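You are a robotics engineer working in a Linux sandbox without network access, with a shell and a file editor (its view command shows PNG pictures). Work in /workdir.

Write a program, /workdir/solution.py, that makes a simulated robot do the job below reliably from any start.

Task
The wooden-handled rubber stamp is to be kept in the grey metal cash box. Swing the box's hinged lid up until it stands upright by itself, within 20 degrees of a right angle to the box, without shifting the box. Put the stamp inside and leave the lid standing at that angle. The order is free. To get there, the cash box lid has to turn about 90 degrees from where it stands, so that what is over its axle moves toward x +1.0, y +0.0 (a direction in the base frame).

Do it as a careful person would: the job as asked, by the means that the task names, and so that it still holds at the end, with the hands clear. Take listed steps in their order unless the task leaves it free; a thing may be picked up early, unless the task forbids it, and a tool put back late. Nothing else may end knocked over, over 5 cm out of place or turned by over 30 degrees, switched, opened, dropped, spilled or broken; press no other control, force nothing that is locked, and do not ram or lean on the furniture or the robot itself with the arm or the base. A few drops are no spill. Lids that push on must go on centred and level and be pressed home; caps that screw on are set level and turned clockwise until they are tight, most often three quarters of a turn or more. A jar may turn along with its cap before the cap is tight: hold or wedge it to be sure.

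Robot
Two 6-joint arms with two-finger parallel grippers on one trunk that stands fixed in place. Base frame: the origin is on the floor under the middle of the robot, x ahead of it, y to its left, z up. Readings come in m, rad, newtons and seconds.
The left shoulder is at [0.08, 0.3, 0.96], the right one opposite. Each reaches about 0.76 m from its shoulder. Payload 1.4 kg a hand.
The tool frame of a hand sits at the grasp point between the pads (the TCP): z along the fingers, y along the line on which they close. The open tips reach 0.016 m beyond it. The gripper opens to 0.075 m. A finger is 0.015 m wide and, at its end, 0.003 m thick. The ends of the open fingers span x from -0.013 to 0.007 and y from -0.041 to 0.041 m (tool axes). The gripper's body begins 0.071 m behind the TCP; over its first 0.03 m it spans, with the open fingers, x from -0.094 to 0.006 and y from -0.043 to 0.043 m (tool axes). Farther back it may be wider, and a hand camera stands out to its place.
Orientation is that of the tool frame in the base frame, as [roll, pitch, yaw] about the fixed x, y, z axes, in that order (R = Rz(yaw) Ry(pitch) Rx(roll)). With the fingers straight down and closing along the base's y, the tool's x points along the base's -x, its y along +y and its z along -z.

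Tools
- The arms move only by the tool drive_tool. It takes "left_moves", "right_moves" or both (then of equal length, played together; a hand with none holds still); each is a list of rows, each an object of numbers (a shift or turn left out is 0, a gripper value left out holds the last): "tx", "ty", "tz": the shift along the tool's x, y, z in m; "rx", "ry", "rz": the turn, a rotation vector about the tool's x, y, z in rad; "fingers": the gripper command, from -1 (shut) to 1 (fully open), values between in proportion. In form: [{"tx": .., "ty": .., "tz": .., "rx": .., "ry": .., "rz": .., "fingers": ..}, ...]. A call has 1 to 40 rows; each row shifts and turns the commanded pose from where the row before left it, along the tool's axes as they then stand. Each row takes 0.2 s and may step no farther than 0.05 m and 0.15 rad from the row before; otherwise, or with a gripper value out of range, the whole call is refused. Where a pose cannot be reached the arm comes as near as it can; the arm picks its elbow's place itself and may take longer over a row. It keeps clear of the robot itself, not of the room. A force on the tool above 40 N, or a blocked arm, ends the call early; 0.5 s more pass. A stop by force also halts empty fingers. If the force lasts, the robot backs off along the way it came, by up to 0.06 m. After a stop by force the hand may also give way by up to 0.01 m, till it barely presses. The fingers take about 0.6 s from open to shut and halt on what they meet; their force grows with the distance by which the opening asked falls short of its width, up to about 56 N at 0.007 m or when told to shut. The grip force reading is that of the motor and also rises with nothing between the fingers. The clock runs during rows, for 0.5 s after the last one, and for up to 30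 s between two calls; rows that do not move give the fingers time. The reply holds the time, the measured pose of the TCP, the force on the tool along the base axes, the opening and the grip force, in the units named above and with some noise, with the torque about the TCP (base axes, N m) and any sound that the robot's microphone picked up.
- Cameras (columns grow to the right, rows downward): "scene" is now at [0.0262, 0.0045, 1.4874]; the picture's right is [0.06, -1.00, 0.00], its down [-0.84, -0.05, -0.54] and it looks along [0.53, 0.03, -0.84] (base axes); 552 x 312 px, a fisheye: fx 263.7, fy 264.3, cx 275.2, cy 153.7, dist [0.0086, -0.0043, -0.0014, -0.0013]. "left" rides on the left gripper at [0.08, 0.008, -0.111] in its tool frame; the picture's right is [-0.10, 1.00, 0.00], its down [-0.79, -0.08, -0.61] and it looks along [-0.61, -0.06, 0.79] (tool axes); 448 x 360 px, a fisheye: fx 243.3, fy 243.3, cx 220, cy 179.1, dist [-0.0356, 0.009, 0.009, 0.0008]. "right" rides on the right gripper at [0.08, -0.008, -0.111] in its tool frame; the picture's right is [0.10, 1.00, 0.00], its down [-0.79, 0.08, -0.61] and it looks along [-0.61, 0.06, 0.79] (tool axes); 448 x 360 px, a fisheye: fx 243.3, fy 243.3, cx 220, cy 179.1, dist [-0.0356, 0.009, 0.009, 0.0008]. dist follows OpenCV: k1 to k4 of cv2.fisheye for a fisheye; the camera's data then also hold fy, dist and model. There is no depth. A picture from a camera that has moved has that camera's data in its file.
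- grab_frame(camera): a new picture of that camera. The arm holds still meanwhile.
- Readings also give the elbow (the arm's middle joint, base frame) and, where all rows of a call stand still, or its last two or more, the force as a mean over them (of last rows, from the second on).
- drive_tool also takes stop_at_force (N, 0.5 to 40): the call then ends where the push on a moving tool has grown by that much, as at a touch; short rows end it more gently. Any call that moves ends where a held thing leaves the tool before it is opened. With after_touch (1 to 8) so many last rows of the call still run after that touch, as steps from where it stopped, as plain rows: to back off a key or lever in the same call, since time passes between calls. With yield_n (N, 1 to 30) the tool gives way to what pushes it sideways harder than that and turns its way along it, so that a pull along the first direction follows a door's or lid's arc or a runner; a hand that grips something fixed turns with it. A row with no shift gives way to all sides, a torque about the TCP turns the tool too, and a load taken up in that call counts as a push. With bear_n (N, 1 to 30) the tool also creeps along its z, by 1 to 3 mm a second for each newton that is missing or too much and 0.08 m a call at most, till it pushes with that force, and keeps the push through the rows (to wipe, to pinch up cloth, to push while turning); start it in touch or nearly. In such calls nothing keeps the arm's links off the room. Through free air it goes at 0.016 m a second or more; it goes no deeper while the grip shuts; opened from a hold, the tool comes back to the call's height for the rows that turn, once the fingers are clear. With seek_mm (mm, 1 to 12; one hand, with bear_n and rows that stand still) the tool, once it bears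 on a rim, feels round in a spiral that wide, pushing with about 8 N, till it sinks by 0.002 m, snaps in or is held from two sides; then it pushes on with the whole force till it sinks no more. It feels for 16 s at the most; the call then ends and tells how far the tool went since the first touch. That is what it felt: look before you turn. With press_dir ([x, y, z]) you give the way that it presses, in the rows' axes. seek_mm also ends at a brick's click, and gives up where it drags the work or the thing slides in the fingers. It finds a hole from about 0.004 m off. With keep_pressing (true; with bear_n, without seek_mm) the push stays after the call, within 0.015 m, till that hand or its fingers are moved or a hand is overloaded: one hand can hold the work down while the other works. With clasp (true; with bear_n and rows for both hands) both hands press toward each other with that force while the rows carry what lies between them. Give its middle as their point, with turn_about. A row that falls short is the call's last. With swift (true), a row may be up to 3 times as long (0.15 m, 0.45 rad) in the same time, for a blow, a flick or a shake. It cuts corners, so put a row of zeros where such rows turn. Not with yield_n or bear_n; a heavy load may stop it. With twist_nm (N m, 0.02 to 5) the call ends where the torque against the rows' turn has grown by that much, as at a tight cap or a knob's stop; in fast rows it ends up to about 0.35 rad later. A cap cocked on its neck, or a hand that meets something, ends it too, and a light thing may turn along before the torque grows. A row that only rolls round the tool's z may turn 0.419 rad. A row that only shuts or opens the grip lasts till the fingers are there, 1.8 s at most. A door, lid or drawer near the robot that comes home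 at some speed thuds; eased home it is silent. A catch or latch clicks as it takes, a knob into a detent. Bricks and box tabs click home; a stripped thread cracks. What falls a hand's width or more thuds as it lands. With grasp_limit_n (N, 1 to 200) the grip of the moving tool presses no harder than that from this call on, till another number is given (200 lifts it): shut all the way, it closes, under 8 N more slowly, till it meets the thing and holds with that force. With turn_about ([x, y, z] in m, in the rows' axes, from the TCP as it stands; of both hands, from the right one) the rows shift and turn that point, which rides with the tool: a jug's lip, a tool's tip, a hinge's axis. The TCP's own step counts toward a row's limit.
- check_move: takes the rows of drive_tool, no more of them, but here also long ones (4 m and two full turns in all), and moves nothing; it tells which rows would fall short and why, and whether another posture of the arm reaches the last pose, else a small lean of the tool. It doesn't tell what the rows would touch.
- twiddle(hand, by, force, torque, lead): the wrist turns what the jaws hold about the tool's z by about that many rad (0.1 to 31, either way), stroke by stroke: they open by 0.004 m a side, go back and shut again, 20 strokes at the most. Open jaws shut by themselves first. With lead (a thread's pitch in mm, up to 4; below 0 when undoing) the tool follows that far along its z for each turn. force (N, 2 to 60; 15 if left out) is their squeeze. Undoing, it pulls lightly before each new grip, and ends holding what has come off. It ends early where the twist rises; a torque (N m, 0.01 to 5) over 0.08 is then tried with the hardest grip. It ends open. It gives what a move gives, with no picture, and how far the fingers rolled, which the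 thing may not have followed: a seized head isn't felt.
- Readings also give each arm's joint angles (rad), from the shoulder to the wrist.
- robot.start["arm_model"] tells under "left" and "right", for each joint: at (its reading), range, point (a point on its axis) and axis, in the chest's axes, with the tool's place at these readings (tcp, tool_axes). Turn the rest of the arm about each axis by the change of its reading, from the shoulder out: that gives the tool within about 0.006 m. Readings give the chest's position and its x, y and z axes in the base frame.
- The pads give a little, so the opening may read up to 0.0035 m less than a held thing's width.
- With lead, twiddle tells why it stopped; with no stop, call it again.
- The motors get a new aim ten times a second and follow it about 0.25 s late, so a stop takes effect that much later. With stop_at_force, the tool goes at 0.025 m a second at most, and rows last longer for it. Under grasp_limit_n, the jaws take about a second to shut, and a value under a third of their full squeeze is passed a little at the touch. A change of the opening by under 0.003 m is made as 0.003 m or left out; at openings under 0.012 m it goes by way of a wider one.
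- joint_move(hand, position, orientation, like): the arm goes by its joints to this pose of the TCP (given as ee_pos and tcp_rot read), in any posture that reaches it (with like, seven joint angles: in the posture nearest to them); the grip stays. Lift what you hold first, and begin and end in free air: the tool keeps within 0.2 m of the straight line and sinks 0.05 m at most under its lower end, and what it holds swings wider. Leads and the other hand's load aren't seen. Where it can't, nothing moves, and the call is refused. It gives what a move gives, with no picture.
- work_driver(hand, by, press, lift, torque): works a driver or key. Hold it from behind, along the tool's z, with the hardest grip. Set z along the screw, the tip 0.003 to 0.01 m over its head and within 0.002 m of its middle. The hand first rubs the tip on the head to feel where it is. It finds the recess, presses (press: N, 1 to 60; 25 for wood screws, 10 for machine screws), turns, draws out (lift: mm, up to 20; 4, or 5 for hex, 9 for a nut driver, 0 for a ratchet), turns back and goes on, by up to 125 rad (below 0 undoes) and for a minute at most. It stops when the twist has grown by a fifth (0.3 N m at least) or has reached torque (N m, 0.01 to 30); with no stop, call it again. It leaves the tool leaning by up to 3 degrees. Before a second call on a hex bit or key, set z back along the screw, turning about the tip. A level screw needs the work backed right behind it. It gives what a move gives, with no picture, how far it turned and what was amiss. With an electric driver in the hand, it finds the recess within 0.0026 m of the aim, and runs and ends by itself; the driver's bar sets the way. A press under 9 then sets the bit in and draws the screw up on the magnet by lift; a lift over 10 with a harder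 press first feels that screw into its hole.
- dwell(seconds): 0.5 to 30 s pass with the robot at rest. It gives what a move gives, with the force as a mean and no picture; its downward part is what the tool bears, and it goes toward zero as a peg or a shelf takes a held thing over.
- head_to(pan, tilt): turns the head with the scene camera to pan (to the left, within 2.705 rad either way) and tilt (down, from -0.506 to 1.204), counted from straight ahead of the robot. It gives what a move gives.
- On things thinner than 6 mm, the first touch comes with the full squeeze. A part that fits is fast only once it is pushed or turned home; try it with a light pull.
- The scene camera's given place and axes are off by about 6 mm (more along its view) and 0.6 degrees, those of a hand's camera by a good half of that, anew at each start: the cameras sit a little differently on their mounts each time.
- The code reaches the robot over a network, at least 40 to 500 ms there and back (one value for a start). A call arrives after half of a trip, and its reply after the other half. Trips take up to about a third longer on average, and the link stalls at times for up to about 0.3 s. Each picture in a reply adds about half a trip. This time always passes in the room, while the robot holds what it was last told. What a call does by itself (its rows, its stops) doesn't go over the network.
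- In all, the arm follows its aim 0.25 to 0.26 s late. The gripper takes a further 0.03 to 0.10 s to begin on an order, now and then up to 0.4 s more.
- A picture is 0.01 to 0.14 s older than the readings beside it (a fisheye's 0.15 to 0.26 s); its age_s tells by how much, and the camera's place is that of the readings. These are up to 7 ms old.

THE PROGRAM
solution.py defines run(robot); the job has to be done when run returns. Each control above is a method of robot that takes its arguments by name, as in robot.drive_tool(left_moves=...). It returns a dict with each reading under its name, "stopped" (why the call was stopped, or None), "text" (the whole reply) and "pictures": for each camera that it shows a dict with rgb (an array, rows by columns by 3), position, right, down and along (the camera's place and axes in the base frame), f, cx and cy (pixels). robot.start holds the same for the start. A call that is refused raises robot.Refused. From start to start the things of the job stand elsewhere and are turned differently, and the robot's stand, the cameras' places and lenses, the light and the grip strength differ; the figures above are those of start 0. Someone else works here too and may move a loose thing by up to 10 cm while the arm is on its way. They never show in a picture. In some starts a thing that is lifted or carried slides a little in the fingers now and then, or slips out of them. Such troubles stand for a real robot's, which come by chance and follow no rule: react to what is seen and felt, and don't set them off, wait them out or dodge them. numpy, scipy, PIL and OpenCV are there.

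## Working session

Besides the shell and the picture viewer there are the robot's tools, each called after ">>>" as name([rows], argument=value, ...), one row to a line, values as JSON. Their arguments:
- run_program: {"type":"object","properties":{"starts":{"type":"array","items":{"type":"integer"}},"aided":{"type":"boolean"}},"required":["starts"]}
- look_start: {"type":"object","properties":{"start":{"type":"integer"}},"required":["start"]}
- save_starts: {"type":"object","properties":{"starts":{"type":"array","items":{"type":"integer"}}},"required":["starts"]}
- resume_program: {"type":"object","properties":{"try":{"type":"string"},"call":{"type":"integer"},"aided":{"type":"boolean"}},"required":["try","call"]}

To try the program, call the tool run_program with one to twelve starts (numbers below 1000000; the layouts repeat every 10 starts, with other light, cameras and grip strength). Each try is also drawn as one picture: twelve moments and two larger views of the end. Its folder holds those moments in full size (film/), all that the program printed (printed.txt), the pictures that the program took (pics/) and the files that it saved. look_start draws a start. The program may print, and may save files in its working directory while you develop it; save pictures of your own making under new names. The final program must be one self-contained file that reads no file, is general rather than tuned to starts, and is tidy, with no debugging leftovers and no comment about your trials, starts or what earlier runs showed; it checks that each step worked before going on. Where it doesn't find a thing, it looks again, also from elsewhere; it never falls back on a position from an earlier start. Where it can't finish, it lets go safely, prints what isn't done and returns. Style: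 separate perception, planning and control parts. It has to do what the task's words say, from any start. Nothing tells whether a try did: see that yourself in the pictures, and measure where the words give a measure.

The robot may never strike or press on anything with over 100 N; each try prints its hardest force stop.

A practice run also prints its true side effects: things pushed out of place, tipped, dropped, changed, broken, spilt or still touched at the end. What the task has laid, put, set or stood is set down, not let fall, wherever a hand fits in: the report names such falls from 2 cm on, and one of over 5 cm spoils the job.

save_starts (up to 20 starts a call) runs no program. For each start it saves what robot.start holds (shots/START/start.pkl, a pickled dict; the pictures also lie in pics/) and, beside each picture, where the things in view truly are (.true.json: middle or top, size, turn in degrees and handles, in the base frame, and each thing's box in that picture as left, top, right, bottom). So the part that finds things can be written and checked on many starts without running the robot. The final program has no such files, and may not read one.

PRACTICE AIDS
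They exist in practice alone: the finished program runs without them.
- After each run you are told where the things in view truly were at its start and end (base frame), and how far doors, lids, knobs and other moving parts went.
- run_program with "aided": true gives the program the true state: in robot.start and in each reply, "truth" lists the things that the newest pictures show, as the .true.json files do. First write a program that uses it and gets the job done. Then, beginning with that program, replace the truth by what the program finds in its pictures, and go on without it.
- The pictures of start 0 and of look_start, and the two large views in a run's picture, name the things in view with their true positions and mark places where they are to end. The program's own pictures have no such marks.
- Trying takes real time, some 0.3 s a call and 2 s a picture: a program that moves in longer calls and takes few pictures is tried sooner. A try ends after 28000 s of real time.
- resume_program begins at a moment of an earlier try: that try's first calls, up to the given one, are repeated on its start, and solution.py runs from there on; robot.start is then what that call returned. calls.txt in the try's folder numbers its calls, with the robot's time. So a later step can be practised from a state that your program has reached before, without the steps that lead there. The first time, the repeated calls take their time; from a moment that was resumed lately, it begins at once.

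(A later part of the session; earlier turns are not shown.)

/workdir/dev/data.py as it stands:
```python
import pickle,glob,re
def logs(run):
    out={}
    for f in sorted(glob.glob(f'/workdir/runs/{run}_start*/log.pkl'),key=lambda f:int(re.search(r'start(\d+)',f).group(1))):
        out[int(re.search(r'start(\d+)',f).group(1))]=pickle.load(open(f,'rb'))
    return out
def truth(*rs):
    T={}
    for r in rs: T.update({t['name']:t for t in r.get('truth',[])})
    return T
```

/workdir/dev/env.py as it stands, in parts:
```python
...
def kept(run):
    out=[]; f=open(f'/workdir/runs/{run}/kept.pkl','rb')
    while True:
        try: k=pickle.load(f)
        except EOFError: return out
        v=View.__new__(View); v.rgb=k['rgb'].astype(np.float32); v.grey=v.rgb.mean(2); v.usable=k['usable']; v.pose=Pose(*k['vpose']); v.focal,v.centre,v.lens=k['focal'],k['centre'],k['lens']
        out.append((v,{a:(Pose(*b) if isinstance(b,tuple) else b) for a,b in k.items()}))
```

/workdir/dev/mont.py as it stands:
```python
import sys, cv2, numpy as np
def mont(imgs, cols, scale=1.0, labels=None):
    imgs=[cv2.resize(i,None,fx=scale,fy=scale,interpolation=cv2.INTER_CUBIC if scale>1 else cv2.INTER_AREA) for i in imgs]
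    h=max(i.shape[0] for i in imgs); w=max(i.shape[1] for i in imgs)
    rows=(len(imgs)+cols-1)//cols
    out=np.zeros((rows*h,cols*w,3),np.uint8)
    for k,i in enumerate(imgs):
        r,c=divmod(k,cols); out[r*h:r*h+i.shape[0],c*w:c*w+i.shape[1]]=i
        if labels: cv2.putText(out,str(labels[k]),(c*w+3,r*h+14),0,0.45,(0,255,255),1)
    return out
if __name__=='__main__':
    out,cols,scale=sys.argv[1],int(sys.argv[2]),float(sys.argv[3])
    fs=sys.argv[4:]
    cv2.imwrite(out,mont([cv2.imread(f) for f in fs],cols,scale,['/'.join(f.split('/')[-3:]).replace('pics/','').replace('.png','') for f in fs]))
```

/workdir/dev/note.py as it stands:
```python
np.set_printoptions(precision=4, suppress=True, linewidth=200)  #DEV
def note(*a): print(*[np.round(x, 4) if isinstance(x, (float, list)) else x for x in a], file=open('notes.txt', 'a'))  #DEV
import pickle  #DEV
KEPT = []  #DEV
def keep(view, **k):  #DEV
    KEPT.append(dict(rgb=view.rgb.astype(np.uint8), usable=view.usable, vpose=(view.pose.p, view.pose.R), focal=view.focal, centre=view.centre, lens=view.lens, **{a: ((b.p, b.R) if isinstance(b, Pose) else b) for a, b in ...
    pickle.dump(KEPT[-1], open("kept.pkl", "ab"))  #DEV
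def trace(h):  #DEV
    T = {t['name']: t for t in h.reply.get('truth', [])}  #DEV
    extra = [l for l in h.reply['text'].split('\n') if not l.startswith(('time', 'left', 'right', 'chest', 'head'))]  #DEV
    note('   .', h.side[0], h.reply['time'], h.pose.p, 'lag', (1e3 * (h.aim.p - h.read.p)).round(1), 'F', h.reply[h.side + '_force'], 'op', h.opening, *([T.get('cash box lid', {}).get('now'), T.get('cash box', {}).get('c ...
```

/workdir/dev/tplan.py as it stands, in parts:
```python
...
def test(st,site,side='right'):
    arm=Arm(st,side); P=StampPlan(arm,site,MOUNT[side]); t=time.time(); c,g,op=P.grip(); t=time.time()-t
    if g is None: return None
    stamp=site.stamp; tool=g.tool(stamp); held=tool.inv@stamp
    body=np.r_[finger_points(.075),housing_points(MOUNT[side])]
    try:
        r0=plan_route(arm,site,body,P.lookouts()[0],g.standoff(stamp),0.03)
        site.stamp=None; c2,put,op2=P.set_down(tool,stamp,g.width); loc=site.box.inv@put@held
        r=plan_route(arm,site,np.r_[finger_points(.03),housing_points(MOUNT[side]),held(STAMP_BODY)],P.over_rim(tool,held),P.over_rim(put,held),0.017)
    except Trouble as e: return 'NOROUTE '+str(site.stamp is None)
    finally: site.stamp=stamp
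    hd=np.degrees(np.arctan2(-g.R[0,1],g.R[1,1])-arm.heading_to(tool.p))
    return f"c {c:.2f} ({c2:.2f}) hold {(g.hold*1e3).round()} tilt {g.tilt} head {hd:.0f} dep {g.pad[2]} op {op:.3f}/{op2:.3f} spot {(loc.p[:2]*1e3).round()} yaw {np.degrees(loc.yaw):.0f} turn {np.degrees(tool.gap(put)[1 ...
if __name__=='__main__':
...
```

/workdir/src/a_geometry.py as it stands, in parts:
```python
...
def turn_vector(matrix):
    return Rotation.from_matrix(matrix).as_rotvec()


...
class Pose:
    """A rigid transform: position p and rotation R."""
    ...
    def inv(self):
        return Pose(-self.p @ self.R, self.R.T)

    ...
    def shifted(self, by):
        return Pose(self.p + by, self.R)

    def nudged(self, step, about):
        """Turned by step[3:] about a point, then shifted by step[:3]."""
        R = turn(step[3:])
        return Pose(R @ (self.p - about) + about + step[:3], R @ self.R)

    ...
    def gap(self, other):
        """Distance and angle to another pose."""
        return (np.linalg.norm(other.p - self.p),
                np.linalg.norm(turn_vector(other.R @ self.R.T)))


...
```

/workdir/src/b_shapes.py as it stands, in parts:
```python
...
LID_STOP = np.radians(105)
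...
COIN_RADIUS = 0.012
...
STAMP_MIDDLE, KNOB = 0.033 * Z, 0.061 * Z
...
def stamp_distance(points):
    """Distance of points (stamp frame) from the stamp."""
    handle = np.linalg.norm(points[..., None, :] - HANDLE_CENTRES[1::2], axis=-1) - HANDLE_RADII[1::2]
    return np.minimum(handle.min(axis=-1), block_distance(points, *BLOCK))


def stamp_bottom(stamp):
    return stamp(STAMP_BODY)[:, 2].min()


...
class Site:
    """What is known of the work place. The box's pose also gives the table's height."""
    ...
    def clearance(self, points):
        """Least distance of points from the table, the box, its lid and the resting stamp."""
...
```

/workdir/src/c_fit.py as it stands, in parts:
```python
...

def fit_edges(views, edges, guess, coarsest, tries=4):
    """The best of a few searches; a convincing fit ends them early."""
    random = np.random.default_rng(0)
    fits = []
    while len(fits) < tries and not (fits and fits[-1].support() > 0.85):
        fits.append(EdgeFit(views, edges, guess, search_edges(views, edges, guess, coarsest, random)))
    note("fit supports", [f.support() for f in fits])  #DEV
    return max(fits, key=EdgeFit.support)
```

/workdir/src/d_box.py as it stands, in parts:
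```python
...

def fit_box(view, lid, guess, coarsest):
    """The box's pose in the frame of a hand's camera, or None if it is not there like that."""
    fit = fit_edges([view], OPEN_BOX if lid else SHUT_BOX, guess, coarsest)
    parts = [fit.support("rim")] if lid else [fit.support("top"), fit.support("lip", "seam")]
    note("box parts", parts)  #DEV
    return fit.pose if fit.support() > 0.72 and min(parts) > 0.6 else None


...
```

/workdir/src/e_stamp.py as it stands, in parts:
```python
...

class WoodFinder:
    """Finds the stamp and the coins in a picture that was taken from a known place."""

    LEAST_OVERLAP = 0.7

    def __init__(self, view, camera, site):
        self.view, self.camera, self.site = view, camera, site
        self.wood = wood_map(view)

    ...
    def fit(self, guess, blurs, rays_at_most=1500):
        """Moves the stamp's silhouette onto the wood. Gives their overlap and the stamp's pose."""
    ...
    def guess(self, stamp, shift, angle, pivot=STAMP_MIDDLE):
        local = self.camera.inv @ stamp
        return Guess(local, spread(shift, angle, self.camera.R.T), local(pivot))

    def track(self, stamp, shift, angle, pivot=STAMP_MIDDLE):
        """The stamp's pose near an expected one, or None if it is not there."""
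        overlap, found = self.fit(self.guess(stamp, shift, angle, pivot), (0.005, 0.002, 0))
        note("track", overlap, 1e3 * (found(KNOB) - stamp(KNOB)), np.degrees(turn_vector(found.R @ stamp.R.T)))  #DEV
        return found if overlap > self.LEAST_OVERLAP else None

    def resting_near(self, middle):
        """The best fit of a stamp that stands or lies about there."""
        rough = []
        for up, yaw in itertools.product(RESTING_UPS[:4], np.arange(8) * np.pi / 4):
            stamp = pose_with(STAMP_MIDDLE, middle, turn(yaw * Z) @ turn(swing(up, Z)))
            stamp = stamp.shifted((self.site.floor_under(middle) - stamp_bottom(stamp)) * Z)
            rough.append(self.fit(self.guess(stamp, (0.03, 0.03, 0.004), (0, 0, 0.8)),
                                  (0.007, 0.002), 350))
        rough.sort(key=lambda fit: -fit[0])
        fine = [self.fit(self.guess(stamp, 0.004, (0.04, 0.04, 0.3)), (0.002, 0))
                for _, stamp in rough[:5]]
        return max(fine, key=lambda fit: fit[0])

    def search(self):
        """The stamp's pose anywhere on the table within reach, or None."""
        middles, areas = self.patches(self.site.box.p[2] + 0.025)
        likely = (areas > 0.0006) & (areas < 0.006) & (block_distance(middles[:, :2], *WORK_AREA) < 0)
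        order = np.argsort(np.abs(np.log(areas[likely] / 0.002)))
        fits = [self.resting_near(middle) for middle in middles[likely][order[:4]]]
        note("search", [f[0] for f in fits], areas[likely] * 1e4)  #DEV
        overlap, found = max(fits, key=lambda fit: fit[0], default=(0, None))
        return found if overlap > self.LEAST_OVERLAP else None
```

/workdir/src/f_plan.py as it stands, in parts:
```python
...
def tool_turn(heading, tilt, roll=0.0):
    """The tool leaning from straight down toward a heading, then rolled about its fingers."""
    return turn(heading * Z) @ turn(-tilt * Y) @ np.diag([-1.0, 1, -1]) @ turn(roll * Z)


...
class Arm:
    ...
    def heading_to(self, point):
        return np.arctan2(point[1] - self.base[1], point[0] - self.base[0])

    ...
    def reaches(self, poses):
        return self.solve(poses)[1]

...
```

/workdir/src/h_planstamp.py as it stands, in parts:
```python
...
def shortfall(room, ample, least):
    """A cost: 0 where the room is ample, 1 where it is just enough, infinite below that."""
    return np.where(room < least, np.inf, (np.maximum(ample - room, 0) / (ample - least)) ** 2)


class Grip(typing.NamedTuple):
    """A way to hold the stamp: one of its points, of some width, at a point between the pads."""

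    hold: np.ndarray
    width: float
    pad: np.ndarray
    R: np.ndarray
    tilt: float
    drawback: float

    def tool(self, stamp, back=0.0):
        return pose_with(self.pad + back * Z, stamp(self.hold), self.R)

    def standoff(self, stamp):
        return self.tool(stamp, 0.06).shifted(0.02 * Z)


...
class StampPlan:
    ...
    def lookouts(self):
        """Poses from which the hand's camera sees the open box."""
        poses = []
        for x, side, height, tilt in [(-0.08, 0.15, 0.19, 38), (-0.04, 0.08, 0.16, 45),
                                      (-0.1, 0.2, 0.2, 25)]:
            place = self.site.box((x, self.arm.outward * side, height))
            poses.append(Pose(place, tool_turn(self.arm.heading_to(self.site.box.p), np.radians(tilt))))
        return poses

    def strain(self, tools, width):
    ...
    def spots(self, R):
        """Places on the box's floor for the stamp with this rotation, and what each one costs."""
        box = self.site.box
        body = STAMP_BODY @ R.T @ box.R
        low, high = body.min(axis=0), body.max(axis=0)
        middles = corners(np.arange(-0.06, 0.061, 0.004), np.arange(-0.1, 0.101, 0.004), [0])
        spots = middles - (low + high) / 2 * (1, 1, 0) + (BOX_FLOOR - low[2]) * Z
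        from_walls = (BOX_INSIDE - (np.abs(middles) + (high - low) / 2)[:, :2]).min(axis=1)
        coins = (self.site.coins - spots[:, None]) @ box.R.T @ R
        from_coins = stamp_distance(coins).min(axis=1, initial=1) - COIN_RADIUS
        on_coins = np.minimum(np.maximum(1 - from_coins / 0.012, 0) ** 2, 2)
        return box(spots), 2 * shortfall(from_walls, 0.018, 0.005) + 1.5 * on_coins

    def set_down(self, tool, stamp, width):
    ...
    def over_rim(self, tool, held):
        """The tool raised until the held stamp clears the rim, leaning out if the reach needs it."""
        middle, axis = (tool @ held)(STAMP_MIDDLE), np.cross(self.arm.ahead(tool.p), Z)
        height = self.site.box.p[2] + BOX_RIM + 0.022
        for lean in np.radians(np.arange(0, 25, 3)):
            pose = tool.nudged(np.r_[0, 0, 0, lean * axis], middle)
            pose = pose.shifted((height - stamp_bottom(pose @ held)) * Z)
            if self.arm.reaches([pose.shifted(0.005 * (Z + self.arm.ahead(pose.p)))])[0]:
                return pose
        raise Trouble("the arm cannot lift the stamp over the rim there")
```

View /workdir/view/a.png

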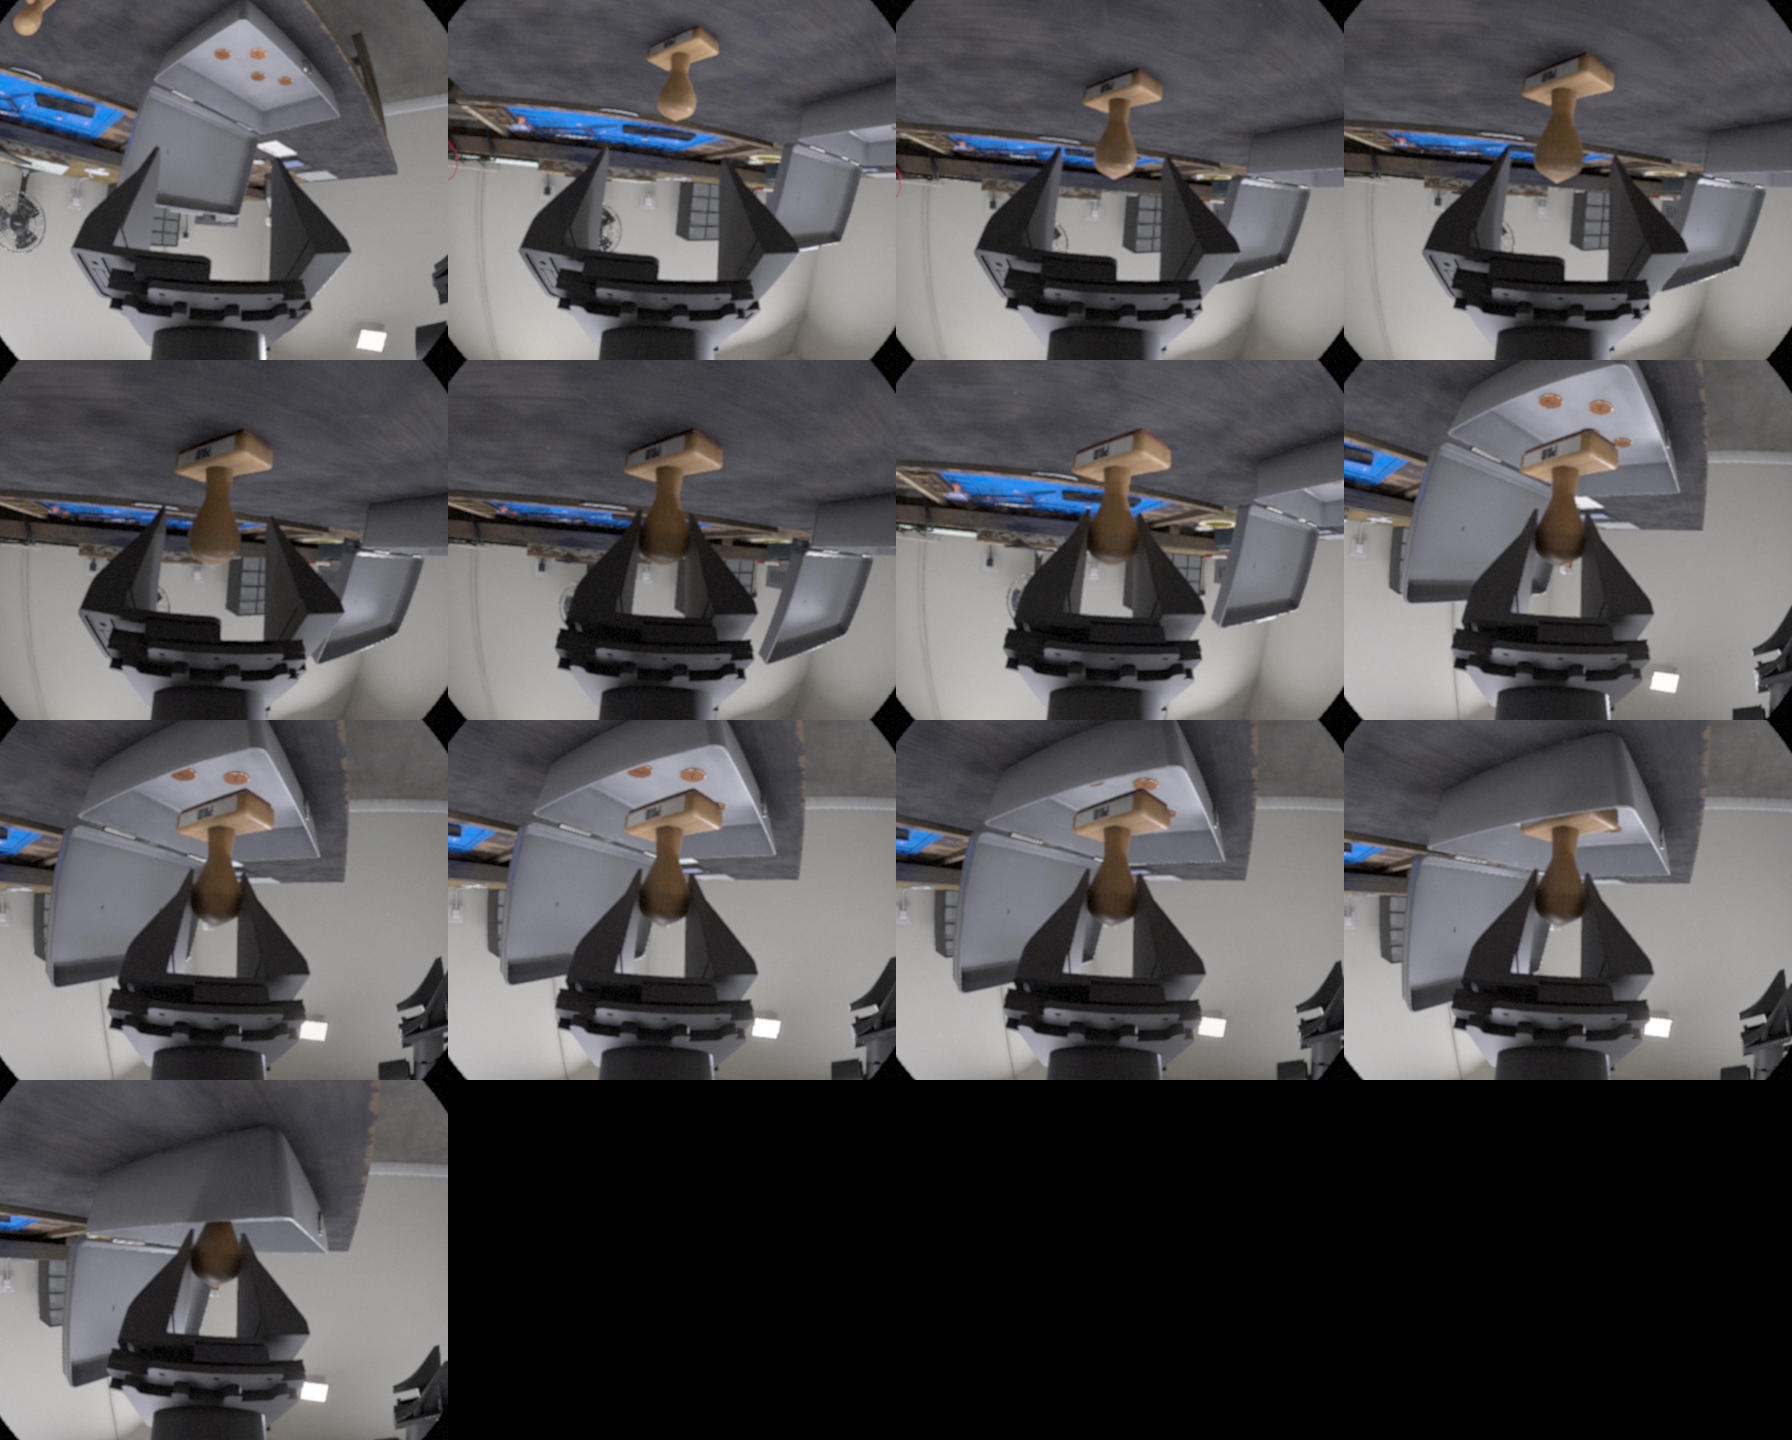

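```bash
cd /workdir && for s in 3 5; do echo == $s; grep -A200 '^grip' runs/010_start$s/notes.txt | grep -v -e '^fit supp' -e '^box parts' | sed 's/105.0 \[[^]]*\] -90.0//' | cut -c1-170; done
```

```text
== 3
grip [0.    0.    0.061] 55 [-0.002  0.     0.   ] 0.067
route (0, 0) (0, 0) 15
   . r 95.8 [ 0.6732 -0.0911  0.8833] lag [-1.6 -1.1 -9.7] F [0.7 0.4 3.3] op 0.075  [ 0.711 -0.085  0.799] 19.0 0
search [0.9296] [29.7166]
accept [ 0.7151 -0.0826  0.7634] -0.0013
grip [0.    0.    0.061] 55 [-0.002  0.     0.   ] 0.067
route (0, 0) (0, 0) 6
   . r 105.4 [ 0.6668 -0.0934  0.8681] lag [0.4 1.6 9. ] F [ 5.7  1.1 -1.5] op 0.075  [ 0.711 -0.085  0.799] 19.0 0
search [0.9251] [30.0323]
accept [ 0.714  -0.0778  0.7626] -0.001
   . r 108.8 [ 0.6667 -0.0934  0.8672] lag [0.5 1.6 8.9] F [ 4.7  1.  -0.7] op 0.067  [ 0.711 -0.085  0.799] 19.0 0
   . r 110.8 [ 0.687  -0.0841  0.8578] lag [-1.1  2.  -6.8] F [-7.1 -3.1  0.3] op 0.067  [ 0.711 -0.085  0.799] 19.0 0
track 0.9256 [-1.3688 -0.576   0.0298] [0.1259 0.4041 0.4933]
accept [ 0.7123 -0.0782  0.7628] 0.0001
miss 0.035 [15.0345  0.7929 41.4534]
   . r 113.3 [ 0.6978 -0.0802  0.8284] lag [ 1.1  1.6 -4.5] F [-7.6 -2.3  0.4] op 0.067  [ 0.711 -0.085  0.799] 19.0 0
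track 0.9219 [-0.0306 -0.0063 -0.7196] [-0.2512 -0.6439 -0.1706]
accept [ 0.7129 -0.0785  0.7626] 0.0006
miss 0.015 [-2.402  -1.0427 15.7424]
   . r 115.5 [ 0.7139 -0.0766  0.8255] lag [-0.9  0.2 -8.1] F [-8.1 -3.   1.2] op 0.067  [ 0.711 -0.085  0.799] 19.0 0
track 0.924 [ 1.2725 -1.8981 -0.152 ] [ 0.9709 -2.1488  0.1872]
accept [ 0.7165 -0.0794  0.7634] 0.001
miss 0 [ 3.8845 -2.9504  0.9477]
   . r 117.9 [ 0.7138 -0.0764  0.8261] lag [-0.8 -0.  -7.8] F [0.5 0.  1.4] op 0.0298  [ 0.71  -0.082  0.799] 20.0 0
track 0.9372 [ 1.608   4.0836 -1.2714] [-0.4104  1.0844  0.5257]
held [1.1749 0.4388 3.5841] [-0.0146  0.0084  0.9999] -0.0007
   . r 121.1 [ 0.7103 -0.0778  0.8811] lag [ 3.5  1.4 20.7] F [-0.7 -0.9 -2.6] op 0.0298  [ 0.705 -0.083  0.852] 20.0 2
track 0.9208 [ 0.7142  0.9219 -0.7717] [-0.338  -0.7942  0.4953]
held [1.238  1.1864 4.7643] [0.0129 0.0199 0.9997] 0.0533
spot 2.0907 [-0.032 -0.08   0.004] 0.057
route (0, 0) (0.025, 0) 10
   . r 126.5 [0.5716 0.078  0.899 ] lag [-0.4  2.6  3. ] F [3.5 2.3 1. ] op 0.0298  [0.57  0.067 0.871] 29.0 2
track 0.9448 [ 2.307   1.0444 -0.4747] [-0.0553  0.1765 -0.2102]
held [0.1117 1.2347 7.081 ] [ 0.0151 -0.0002  0.9999] 0.071
locate [  6.8343   4.0825 -10.3411] [ 1.0438  2.8768 -3.0536]
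lower 0.0622 [ 4.4416 -1.6359 63.0244] [-1.4469  0.2306  0.1806]
   . r 134.4 [0.5705 0.0796 0.8793] lag [-1.5  2.9 -4.6] F [0.5 1.3 0.9] op 0.0298  [0.567 0.067 0.856] 29.0 2
track 0.9413 [0.3511 0.0154 0.0388] [ 0.1421 -0.012   0.0608]
held [-0.1117  1.1086  7.3243] [0.0058 0.0027 1.    ] 0.0516
locate [  7.4272   3.6056 -10.3059] [ 1.1284  2.717  -3.1224]
lower 0.0477 [ 2.6237 -0.7438 47.8528] [-0.3313  0.0234  0.1546]
   . r 138.4 [0.5693 0.0797 0.8579] lag [-2.1  3.1 -5.3] F [ 0.9 -0.2  1.3] op 0.0298  [0.566 0.067 0.835] 29.0 2
track 0.9636 [3.8711 1.7042 0.4089] [-0.6329  2.3792 -0.2422]
held [-2.9227  1.131  10.5109] [ 0.0443 -0.0084  0.999 ] 0.0294
locate [  8.6578   2.6995 -10.5077] [ 1.0426  2.6712 -3.1231]
lower 0.0252 [ 3.3695  0.1971 26.7318] [-0.7814  2.419  -0.0495]
   . r 142.6 [0.5631 0.0786 0.8331] lag [-0.5  2.5 -4.7] F [-3.2 -3.7  1.4] op 0.0298  [0.559 0.067 0.81 ] 29.0 1
track 0.9409 [ 3.5227  1.4209 -0.101 ] [ 7.4303 -0.6463 -0.0495]
held [-4.9358  1.0349 13.7322] [-0.0705 -0.1121  0.9912] 0.003
locate [ 10.8778   2.724  -10.6293] [ 0.8172  2.6789 -3.0653]
lower -0.0012 [ 4.5472 10.6111  2.8256] [ 7.7592 -0.2405  0.0706]
   . r 151.6 [0.5659 0.0794 0.8337] lag [-1.1  1.7 -5.4] F [-0.1 -0.6  0.7] op 0.0568  [0.56  0.069 0.803] 28.0 0
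   . r 154.1 [0.5542 0.0714 0.8929] lag [-3.7  1.3  6.7] F [ 4.4  2.6 -1.4] op 0.0568  [0.56  0.069 0.803] 28.0 0
route (0, 0) (0, 0) 21
   . r 159.4 [ 0.3032 -0.3219  0.9833] lag [-3.3  1.9 -1. ] F [2.2 0.  1.3] op 0.0568  [0.56  0.069 0.803] 28.0 0
box [0.6048 0.1632 0.7622] 0.5187 105.0
search [0.9165] [16.9333]
stamp [0.5622 0.0815 0.7647] [-0.0227 -0.0216  0.9995] coins [ 0.0136 -0.0616  0.009   0.015  -0.02    0.0487 -0.0248 -0.0305]
== 5
grip [0.    0.    0.061] 55 [-0.002  0.     0.   ] 0.067
route (0, 0) (0, 0) 15
   . r 96.7 [ 0.6257 -0.061   0.8798] lag [-0.1 -1.9 -9.4] F [-0.1  0.7  1.6] op 0.0749  [ 0.664 -0.042  0.799] 86.0 0
search [0.9352] [31.8306]
accept [ 0.6683 -0.0497  0.7615] 0.0004
grip [0.    0.    0.061] 50 [-0.002  0.     0.   ] 0.067
route (0, 0) (0, 0) 6
   . r 105.8 [ 0.6243 -0.063   0.8843] lag [ 0.5  0.7 -4.8] F [-4.8 -3.2  0.5] op 0.0749  [ 0.664 -0.042  0.799] 86.0 0
search [0.937] [31.4386]
accept [ 0.6655 -0.0469  0.7615] -0.0001
   . r 109.9 [ 0.6243 -0.0628  0.8841] lag [ 0.5  0.5 -4.7] F [-4.7 -3.1 -0.4] op 0.0669  [ 0.664 -0.042  0.799] 86.0 0
   . r 112.2 [ 0.6394 -0.0557  0.8426] lag [ 2.2  1.9 -3.9] F [-5.2 -2.2  0.5] op 0.0669  [ 0.664 -0.042  0.799] 86.0 0
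track 0.9062 [-0.8282  0.7624 -0.5092] [-0.5063 -1.5871 -1.1318]
accept [ 0.6663 -0.0466  0.7613] 0.0003
miss 0.035 [-1.4277  1.5427 35.9513]
   . r 114.4 [ 0.6576 -0.0476  0.8327] lag [-0.4  0.4 -6.3] F [-7.9 -4.1 -0.3] op 0.0669  [ 0.664 -0.042  0.799] 86.0 0
track 0.915 [-0.2456 -0.2804 -0.4112] [ 0.0496 -0.1483 -0.2162]
accept [ 0.6662 -0.0468  0.7612] 0.0003
miss 0.015 [ 4.4119 -0.908  14.2429]
   . r 116.4 [ 0.666  -0.0451  0.8203] lag [-0.6 -0.6 -5.9] F [-7.2 -2.8  0.6] op 0.0669  [ 0.664 -0.042  0.799] 86.0 0
track 0.9086 [ 1.0128 -0.6951 -0.9538] [ 0.4973 -1.5619  1.1814]
accept [ 0.6689 -0.047   0.7609] 0.0007
miss 0 [ 0.3032 -1.7843  0.5535]
   . r 118.8 [ 0.6661 -0.0455  0.8207] lag [-0.7 -0.2 -5.7] F [-5.6 -2.9  0. ] op 0.0296  [ 0.663 -0.04   0.799] 86.0 0
track 0.954 [ 0.1437  1.7124 -0.4976] [ 0.8106 -0.3656  1.1745]
held [-1.913   0.2218  1.2588] [ 0.0046 -0.0207  0.9998] -0.0004
   . r 121.8 [ 0.6626 -0.0469  0.8775] lag [ 3.5  1.4 18.6] F [ 0.5  0.6 -2.4] op 0.0296  [ 0.659 -0.042  0.854] 86.0 2
track 0.9368 [ 0.4087  1.0892 -1.1142] [-0.1824 -1.958   0.8231]
held [-1.5562  1.1494  2.5265] [-0.0109 -0.0254  0.9996] 0.0549
spot 1.6618 [-0.036 -0.072  0.004] 0.067
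route (0.025, 0) (0, 0) 11
   . r 127.5 [0.5717 0.0707 0.886 ] lag [-0.1  2.5 10.9] F [ 7.7  4.1 -0.1] op 0.0296  [0.567 0.073 0.862] 126.0 5
track 0.9407 [ 3.6472  4.689  -1.5818] [-2.8459  1.82   -1.0677]
held [-4.4838  0.5671  7.9005] [-0.0235  0.0764  0.9968] 0.0608
locate [ 3.7297 -6.2592 -6.5689] [0.5273 1.859  2.7986]
lower 0.0513 [ 1.0109 -3.4435 53.3458] [-4.0409  3.8672 -1.4531]
   . r 131.6 [0.5667 0.0693 0.8539] lag [ 2.3  2.3 13. ] F [ 6.3  3.7 -0.9] op 0.0296  [0.56  0.075 0.835] 127.0 2
track 0.937 [ 1.9688  3.5743 -0.176 ] [-2.6267  1.5898 -2.1122]
held [-7.0009  0.7109 11.114 ] [-0.0199  0.0809  0.9965] 0.029
locate [ 2.7054 -4.5214 -7.0013] [0.3741 1.7071 2.7647]
lower 0.0247 [-3.8346  2.6864 26.4661] [-3.483   3.073  -2.1594]
   . r 135.6 [0.5688 0.0677 0.8361] lag [1.7 0.2 6. ] F [ 3.   2.9 -0.3] op 0.0296  [0.563 0.073 0.818] 129.0 3
track 0.9662 [1.0564 2.8421 0.5051] [-0.8028 -0.302   0.9373]
held [-9.2001  1.1756 13.2106] [-0.0148  0.0235  0.9996] 0.0134
lower 0.0094 [ 2.7981  4.4204 10.1923] [-1.4889  0.5574  0.3942]
   . r 149.2 [0.5651 0.0637 0.8228] lag [ 2.7 -0.9  5.9] F [ 4.9  3.5 -0.4] op 0.0296  [0.559 0.07  0.805] 129.0 4
track 0.9484 [-0.9247 -1.0877 -0.1247] [ 0.1524 -0.0761 -0.0015]
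held [-8.2691  1.4453 12.1551] [-0.001   0.0115  0.9999] 0.0008
locate [ 2.8184 -3.9456 -7.0332] [0.1912 1.6108 2.7371]
lower -0.0032 [-1.6371  1.1451 -3.0307] [-0.3184  0.515   0.2683]
   . r 157.1 [0.5652 0.064  0.8228] lag [ 2.7 -0.6  5.9] F [ 1.1  0.8 -1.1] op 0.0665  [0.56  0.071 0.803] 128.0 0
   . r 159.3 [0.5556 0.0507 0.8792] lag [ 1.9 -0.9 10.4] F [ 0.2  0.1 -1.1] op 0.0665  [0.56  0.071 0.803] 128.0 0
route (0, 0) (0, 0) 21
   . r 164.6 [ 0.303  -0.3182  0.9813] lag [-3.1 -1.9 -0.9] F [2.3 1.5 1. ] op 0.0665  [0.56  0.071 0.803] 128.0 0
box [0.6069 0.1484 0.7609] 0.2692 105.0
search [0.8989] [20.5352]
stamp [0.5653 0.0697 0.7626] [ 0.0113 -0.0081  0.9999] coins [ 0.0091  0.015   0.0132 -0.0606 -0.0208  0.0492 -0.0253 -0.0311]
```

View /workdir/runs/010_start3/film.png

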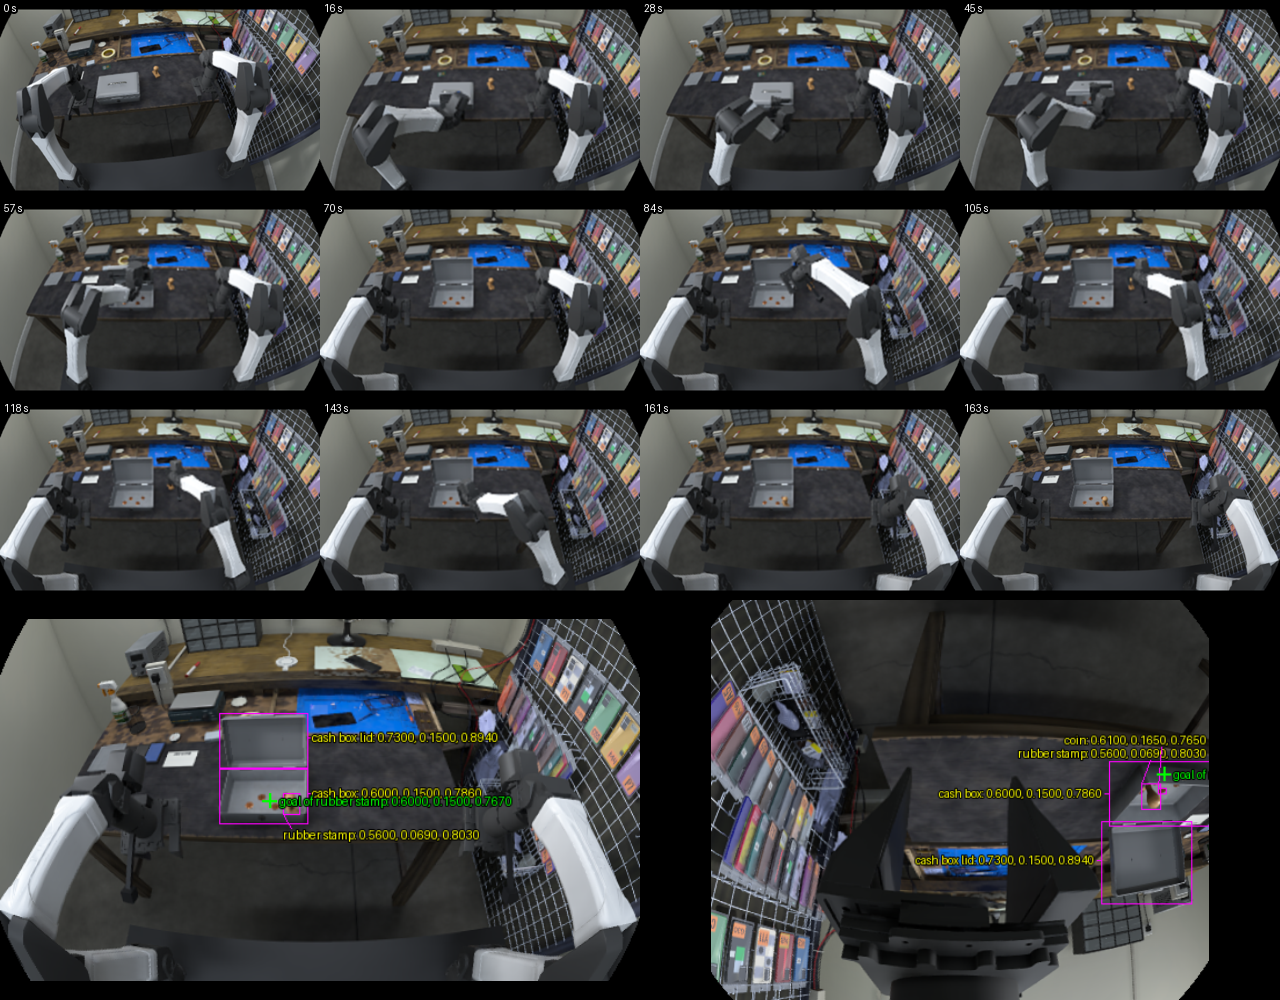

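```bash
cd /workdir && cat > /tmp/t.py <<'EOF'
exec(open('/workdir/dev/env.py').read())
note=lambda *a: None
for run in ('010_start1','010_start3','010_start5'):
    K=[k for k in kept(run) if k[1]['side']=='right']
    i0=[i for i,(v,d) in enumerate(K) if d['opening']<0.04][0]
    v,d=K[i0-1]; site=Site(); site.box=d['box']; site.lid=LID_STOP; site.coins=d['coins']
    st=WoodFinder(v,d['pose']@d['mount'],site).track(d['stamp'],.005,.03)
    held=d['pose'].inv@st; held=held.shifted(-held(KNOB)*Y); h0=held
    print(run,1e3*held(KNOB))
    for v,d in K[i0:]:
        f=WoodFinder(v,d['pose']@d['mount'],site); s=d['pose']@held
        o0,_=f.fit(f.guess(s,1e-6,1e-6,KNOB),(0,))
        t=time.time(); o1,s1=f.fit(f.guess(s,.0007,.015,KNOB),(.004,.002,0)); t=time.time()-t
        o2,s2=f.fit(f.guess(s,.004,.3,KNOB),(.008,.004,.002,0))
        held=d['pose'].inv@s1
        print(f'  {o0:.3f} {o1:.3f} {o2:.3f}',(1e3*held(KNOB)).round(1),np.degrees(turn_vector(held.R@h0.R.T)).round(1),round(stamp_bottom(s1)-site.box.p[2]-.004,4),round(stamp_bottom(d['pose']@h0)-site.box.p[2]-.004,4),round(t,2))
EOF
python /tmp/t.py
```

```text
010_start1 [-3.5175  0.      1.3394]
  0.916 0.921 0.919 [-3.3  0.1  3.1] [-0.7 -0.8 -0.1] -0.0047 -0.0037 0.05
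  0.881 0.900 0.890 [-3.3  1.3  2.7] [ 1.9 -0.7 -0.5] 0.0552 0.0556 0.07
  0.878 0.893 0.896 [-3.6  1.9  5. ] [ 3.4  0.1 -0.9] 0.0801 0.082 0.06
  0.898 0.909 0.916 [-4.4  2.   6.9] [ 4.1  0.8 -0.8] 0.0525 0.0544 0.05
  0.910 0.918 0.918 [-5.   2.   7.9] [ 4.4  1.4 -0.8] 0.053 0.0554 0.06
  0.902 0.908 0.913 [-5.4  2.2  8.9] [ 5.1  1.4 -0.7] 0.0432 0.0456 0.04
  0.925 0.925 0.932 [-5.7  1.7  9.1] [ 4.6  1.4 -0.2] 0.0226 0.0247 0.04
  0.914 0.926 0.952 [-5.5  0.4  9.7] [ 4.9  1.3 -0.5] -0.0009 0.0019 0.03
010_start3 [1.8845 0.     0.9477]
  0.926 0.937 0.937 [1.3 0.5 3.8] [-0.2  0.3 -0.3] -0.0053 -0.0043 0.04
  0.915 0.921 0.921 [1.4 1.  4.1] [-0.5  0.4 -1. ] 0.0497 0.0515 0.05
  0.931 0.946 0.945 [0.4 0.9 5.9] [-0.5  0.5 -0.8] 0.0674 0.0694 0.04
  0.939 0.942 0.941 [0.1 0.8 6.6] [-0.6  0.5 -0.7] 0.0478 0.0498 0.04
  0.958 0.961 0.966 [-0.8  0.7  7.3] [-0.6  1.1 -0.3] 0.0265 0.0283 0.05
  0.920 0.934 0.941 [-0.6  0.6  8.5] [-0.7  1.1 -0.2] 0.0006 0.0023 0.03
010_start5 [-1.6968 -0.      0.5535]
  0.941 0.955 0.954 [-1.9  0.4  1.7] [-1.3 -0.9 -0.2] -0.0048 -0.0043 0.05
  0.939 0.939 0.937 [-1.9  0.9  2.2] [-1.3 -1.4 -0.8] 0.0516 0.0521 0.04
  0.907 0.929 0.941 [-2.8  0.7  5.2] [-1.8 -1.2 -1.4] 0.0583 0.0601 0.06
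  0.913 0.922 0.939 [-3.7  0.7  7.2] [-1.9 -1.1 -1.3] 0.0261 0.0291 0.04
  0.935 0.940 0.965 [-4.2  0.8  7.7] [-1.7 -0.  -2. ] 0.0083 0.0104 0.03
  0.954 0.958 0.961 [-4.   0.7  7.9] [-1.7 -0.  -2. ] -0.0056 -0.0034 0.03
```

```bash
cd /workdir && cat > /tmp/t.py <<'EOF'
exec(open('/workdir/dev/env.py').read())
note=lambda *a: None
for run in ('010_start1','010_start3','010_start5'):
    K=[k for k in kept(run) if k[1]['side']=='right']
    i0=[i for i,(v,d) in enumerate(K) if d['opening']<0.04][0]
    v,d=K[i0-1]; site=Site(); site.box=d['box']; site.lid=LID_STOP; site.coins=d['coins']
    st=WoodFinder(v,d['pose']@d['mount'],site).track(d['stamp'],.005,.03)
    held=d['pose'].inv@st; held=held.shifted(-held(KNOB)*Y); h0=held
    print(run,1e3*held(KNOB))
    for v,d in K[i0:]:
        f=WoodFinder(v,d['pose']@d['mount'],site); s0=d['pose']@held; y=d['pose'].R[:,1]; x=np.cross(y,Z)
        out=[]
        for step in (np.zeros(6),np.r_[0,0,.003,0,0,0],np.r_[0,0,.008,0,0,0],np.r_[0,0,0,.17*y],np.r_[0,0,0,-.17*y],np.r_[0,0,0,.5*y],np.r_[0,0,0,.17*x]):
            s=s0.nudged(step,s0(KNOB))
            o0,_=f.fit(f.guess(s,1e-6,1e-6,KNOB),(0,))
            o2,s2=f.fit(f.guess(s,(.001,.001,.004),.1,KNOB),(.008,.004,.002,0))
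            out.append(f'{o2-o0:.2f} {1e3*np.linalg.norm(s2(KNOB)-s0(KNOB)):3.0f}mm{np.degrees(s2.gap(s0)[1]):3.0f}d')
        print(' | '.join(out))
EOF
python /tmp/t.py
```

```text
010_start1 [-3.5175  0.      1.3394]
0.00   3mm  2d | 0.16   3mm  2d | 0.36   4mm  2d | 0.09   4mm  2d | 0.11   4mm  2d | 0.36   2mm  2d | 0.26   3mm  2d
-0.00   3mm  5d | 0.12   3mm  5d | 0.30   3mm  5d | 0.07   3mm  5d | 0.09   4mm  3d | 0.34   2mm  3d | 0.23   3mm  5d
0.04   5mm  2d | 0.16   5mm  2d | 0.35   5mm  3d | 0.11   5mm  3d | 0.13   5mm  2d | 0.36   4mm  2d | 0.27   5mm  2d
0.04   4mm  2d | 0.18   4mm  3d | 0.36   4mm  3d | 0.12   4mm  2d | 0.13   4mm  2d | 0.36   4mm  3d | 0.28   4mm  2d
0.04   4mm  2d | 0.17   4mm  2d | 0.37   5mm  1d | 0.11   4mm  2d | 0.12   4mm  2d | 0.36   5mm  3d | 0.28   4mm  2d
0.04   6mm  3d | 0.18   6mm  2d | 0.37   6mm  2d | 0.11   5mm  3d | 0.12   6mm  3d | 0.36   4mm  3d | 0.26   6mm  3d
0.07   4mm  4d | 0.17   4mm  4d | 0.37   4mm  3d | 0.10   4mm  3d | 0.15   4mm  4d | 0.22   5mm 26d | 0.28   4mm  4d
0.10   5mm  6d | 0.13   5mm  6d | 0.23   4mm 12d | 0.10   5mm 10d | 0.09   4mm 13d | 0.08   4mm 29d | 0.09   5mm 14d
010_start3 [1.8845 0.     0.9477]
0.01   4mm  1d | 0.08   4mm  1d | 0.22   4mm  0d | 0.05   4mm  1d | 0.05   4mm  0d | 0.21   4mm  1d | 0.25   4mm  0d
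0.02   3mm  1d | 0.10   3mm  1d | 0.23   3mm  1d | 0.06   3mm  1d | 0.06   3mm  1d | 0.08   6mm 30d | 0.23   3mm  1d
0.04   5mm  1d | 0.10   5mm  1d | 0.25   5mm  1d | 0.08   5mm  1d | 0.06   5mm  1d | 0.23   6mm  1d | 0.27   6mm  1d
0.04   5mm  1d | 0.09   5mm  1d | 0.24   5mm  1d | 0.07   5mm  1d | 0.05   5mm  1d | 0.21   6mm  1d | 0.26   5mm  1d
0.03   4mm  1d | 0.09   4mm  1d | 0.19   4mm  1d | 0.06   4mm  1d | 0.06   5mm  1d | 0.18   5mm  1d | 0.24   4mm  1d
0.05   3mm  8d | 0.11   3mm  9d | 0.22   3mm  9d | 0.04   3mm 13d | 0.04   3mm 15d | 0.03   2mm 34d | 0.03   3mm 13d
010_start5 [-1.6968 -0.      0.5535]
0.01   1mm  2d | 0.11   1mm  2d | 0.29   1mm  2d | 0.11   1mm  2d | 0.12   1mm  2d | 0.10   4mm 45d | 0.21   1mm  2d
0.02   1mm  1d | 0.13   1mm  1d | 0.29   1mm  1d | 0.11   1mm  1d | 0.13   1mm  2d | 0.10   3mm 46d | 0.19   1mm  1d
0.04   5mm  3d | 0.10   5mm  3d | 0.28   5mm  3d | 0.12   5mm  3d | 0.09   5mm  3d | 0.09   5mm 44d | 0.22   5mm  3d
0.05   6mm  4d | 0.11   6mm  4d | 0.29   6mm  4d | 0.11   6mm  4d | 0.11   6mm  4d | 0.10   8mm 39d | 0.21   6mm  4d
0.05   3mm  4d | 0.12   3mm  4d | 0.28   4mm  3d | 0.06   3mm  4d | 0.09   4mm  3d | 0.04   4mm 31d | 0.20   4mm  2d
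0.06   4mm  0d | 0.14   4mm  0d | 0.26   4mm  0d | 0.06   3mm 10d | 0.08   4mm 10d | 0.02   3mm 29d | 0.08   3mm  9d
```

```bash
cd /workdir && python - <<'EOF'
import re
def sub(f,a,b):
    s=open(f).read(); assert s.count(a)==1,(f,a,s.count(a)); open(f,'w').write(s.replace(a,b))
f='src/e_stamp.py'
sub(f,'''    def track(self, stamp, shift, angle, pivot=STAMP_MIDDLE):
        """The stamp's pose near an expected one, or None if it is not there."""
        overlap, found = self.fit(self.guess(stamp, shift, angle, pivot), (0.005, 0.002, 0))
''','''    def track(self, stamp):
        """The resting stamp's pose near an expected one, or None if it is not there."""
        overlap, found = self.fit(self.guess(stamp, 0.005, 0.03), (0.005, 0.002, 0))
''')
sub(f,'''    def resting_near(self, middle):''','''    def slid(self, stamp, hold, closing):
        """The held stamp's pose if it has clearly slid or swung from the expected one, or None."""
        as_expected, _ = self.fit(self.guess(stamp, 1e-6, 0), (0,))
        swung = [stamp.nudged(np.r_[0, 0, 0, by * closing], stamp(hold)) for by in (0, -0.4, 0.4)]
        overlap, found = best_of(
            self.fit(self.guess(pose, (0.001, 0.001, 0.004), 0.1, hold), (0.008, 0.004, 0.002, 0))
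            for pose in swung)
        note("slid?", as_expected, overlap, 1e3 * (found(KNOB) - stamp(KNOB)), np.degrees(turn_vector(found.R @ stamp.R.T)))  #DEV
        return found if overlap > max(as_expected + 0.08, self.LEAST_OVERLAP) else None

    def resting_near(self, middle):''')
sub(f,'''        fine = [self.fit(self.guess(stamp, 0.004, (0.04, 0.04, 0.3)), (0.002, 0))
                for _, stamp in rough[:5]]
        return max(fine, key=lambda fit: fit[0])
''','''        return best_of(self.fit(self.guess(stamp, 0.004, (0.04, 0.04, 0.3)), (0.002, 0))
                       for _, stamp in rough[:5])
''')
sub(f,'''max(fits, key=lambda fit: fit[0], default=(0, None))''','best_of(fits)')
sub(f,'''class WoodFinder:''','''def best_of(fits):
    return max(fits, key=lambda fit: fit[0], default=(0, None))


class WoodFinder:''')

f='src/d_box.py'
sub(f,'def fit_box(view, lid, guess, coarsest):','def fit_box(view, lid, guess, coarsest, tries):')
sub(f,'SHUT_BOX, guess, coarsest)','SHUT_BOX, guess, coarsest, tries)')
sub('src/c_fit.py','coarsest, tries=4)','coarsest, tries)')

f='src/h_planstamp.py'
sub(f,'''class Grip(''','''def at_height(tool, held, height):
    """The tool raised or lowered until the held stamp's lowest point is at a height."""
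    return tool.shifted((height - stamp_bottom(tool @ held)) * Z)


class Grip(''')
sub(f,'''        poses = []
        for x, side, height, tilt in [(-0.08, 0.15, 0.19, 38), (-0.04, 0.08, 0.16, 45),
                                      (-0.1, 0.2, 0.2, 25)]:
            place = self.site.box((x, self.arm.outward * side, height))
            poses.append(Pose(place, tool_turn(self.arm.heading_to(self.site.box.p), np.radians(tilt))))
        return poses
''','''        heading = self.arm.heading_to(self.site.box.p)
        return [self.beside_box(x, side, height, heading, tilt) for x, side, height, tilt in
                [(-0.08, 0.15, 0.19, 38), (-0.04, 0.08, 0.16, 45), (-0.1, 0.2, 0.2, 25)]]

    def search_poses(self):
        """Poses from which the hand's camera sees into the box, beside it and behind it."""
        heading = self.arm.heading_to(self.site.box.p)
        return [self.beside_box(x, side, 0.2, share * heading, tilt) for x, side, share, tilt in
                [(-0.06, 0.06, 1, 35), (-0.08, 0.26, 0.3, 45), (0.08, 0.24, 1, 60)]]

    def beside_box(self, x, side, height, heading, tilt):
        place = self.site.box((x, self.arm.outward * side, height))
        return Pose(place, tool_turn(heading, np.radians(tilt)))
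''')
sub(f,'''        coins = (self.site.coins - spots[:, None]) @ box.R.T @ R
        from_coins = stamp_distance(coins).min(axis=1, initial=1) - COIN_RADIUS
        on_coins = np.minimum(np.maximum(1 - from_coins / 0.012, 0) ** 2, 2)
        return box(spots), 2 * shortfall(from_walls, 0.018, 0.005) + 1.5 * on_coins
''','''        coins = (self.site.coins + 0.01 * Z - spots[:, None]) @ box.R.T @ R
        from_coins = stamp_distance(coins).min(axis=1, initial=1) - COIN_RADIUS
        on_coins = np.maximum(0.5 - from_coins / 0.016, 0)
        off_middle = np.sum(middles ** 2, axis=1) / 0.06 ** 2
        return box(spots), 2 * shortfall(from_walls, 0.02, 0.005) + on_coins + off_middle
''')
sub(f,'''            pose = tool.nudged(np.r_[0, 0, 0, lean * axis], middle)
            pose = pose.shifted((height - stamp_bottom(pose @ held)) * Z)
''','''            pose = at_height(tool.nudged(np.r_[0, 0, 0, lean * axis], middle), held, height)
''')
sub('dev/tplan.py','''look {arm.reaches(P.lookouts()).astype(int)}''','''room {site.clearance(put(P.housing))*1e3:.0f} coin {1e3*(stamp_distance((put@held).inv(site.box(site.coins+.01*Z))).min()-.012):.0f} look {arm.reaches(P.lookouts()+P.search_poses()).astype(int)}''')
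EOF
python dev/tplan.py
```

```text
0 c 1.82 (1.79) hold [ 0.  0. 61.] tilt 55 head -1 dep 0.0 op 0.067/0.067 spot [  0. -12.] yaw -31 turn 3 top 0.076 room 38 coin 1 look [1 1 1 1 1 1] 5.2s
1 c 2.40 (2.25) hold [ 0.  0. 61.] tilt 60 head 4 dep 0.0 op 0.067/0.067 spot [-16.  -4.] yaw -22 turn 3 top 0.100 room 23 coin -0 look [1 1 1 0 1 1] 6.7s
2 c 2.17 (2.16) hold [ 0.  0. 61.] tilt 45 head 1 dep 0.0 op 0.067/0.067 spot [ 28. -20.] yaw -175 turn 1 top 0.076 room 11 coin 9 look [1 1 1 1 1 1] 7.7s
3 c 2.43 (2.39) hold [ 0.  0. 61.] tilt 55 head -5 dep 0.0 op 0.067/0.067 spot [-28.   0.] yaw 41 turn 22 top 0.076 room 35 coin -4 look [1 1 1 0 1 1] 4.7s
4 c 2.08 (2.06) hold [ 0.  0. 61.] tilt 50 head 3 dep 0.0 op 0.067/0.067 spot [-8. -8.] yaw 118 turn 13 top 0.076 room 27 coin -2 look [1 1 1 1 1 1] 5.2s
5 c 2.17 (2.02) hold [ 0.  0. 61.] tilt 60 head -3 dep 0.0 op 0.067/0.067 spot [ -4. -24.] yaw 91 turn 5 top 0.075 room 23 coin -6 look [1 1 1 0 1 1] 4.7s
6 c 2.12 (2.11) hold [ 0.  0. 61.] tilt 50 head 2 dep 0.0 op 0.067/0.067 spot [ 28. -28.] yaw -17 turn 62 top 0.095 room 29 coin 7 look [1 1 1 1 1 1] 4.4s
7 c 2.22 (2.18) hold [ 0.  0. 61.] tilt 55 head 2 dep 0.0 op 0.067/0.067 spot [ 0. -8.] yaw 177 turn 0 top 0.076 room 35 coin -4 look [1 1 1 1 1 1] 5.8s
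8 c 1.36 (1.36) hold [ 0.  0. 61.] tilt 40 head -4 dep 0.0 op 0.067/0.067 spot [ 28. -24.] yaw 170 turn 32 top 0.076 room 21 coin 8 look [1 1 1 1 1 1] 6.9s
9 c 2.02 (1.98) hold [ 0.  0. 61.] tilt 55 head 5 dep 0.0 op 0.067/0.067 spot [-12.   4.] yaw -70 turn 8 top 0.076 room 23 coin -4 look [1 1 1 1 1 1] 4.2s
```

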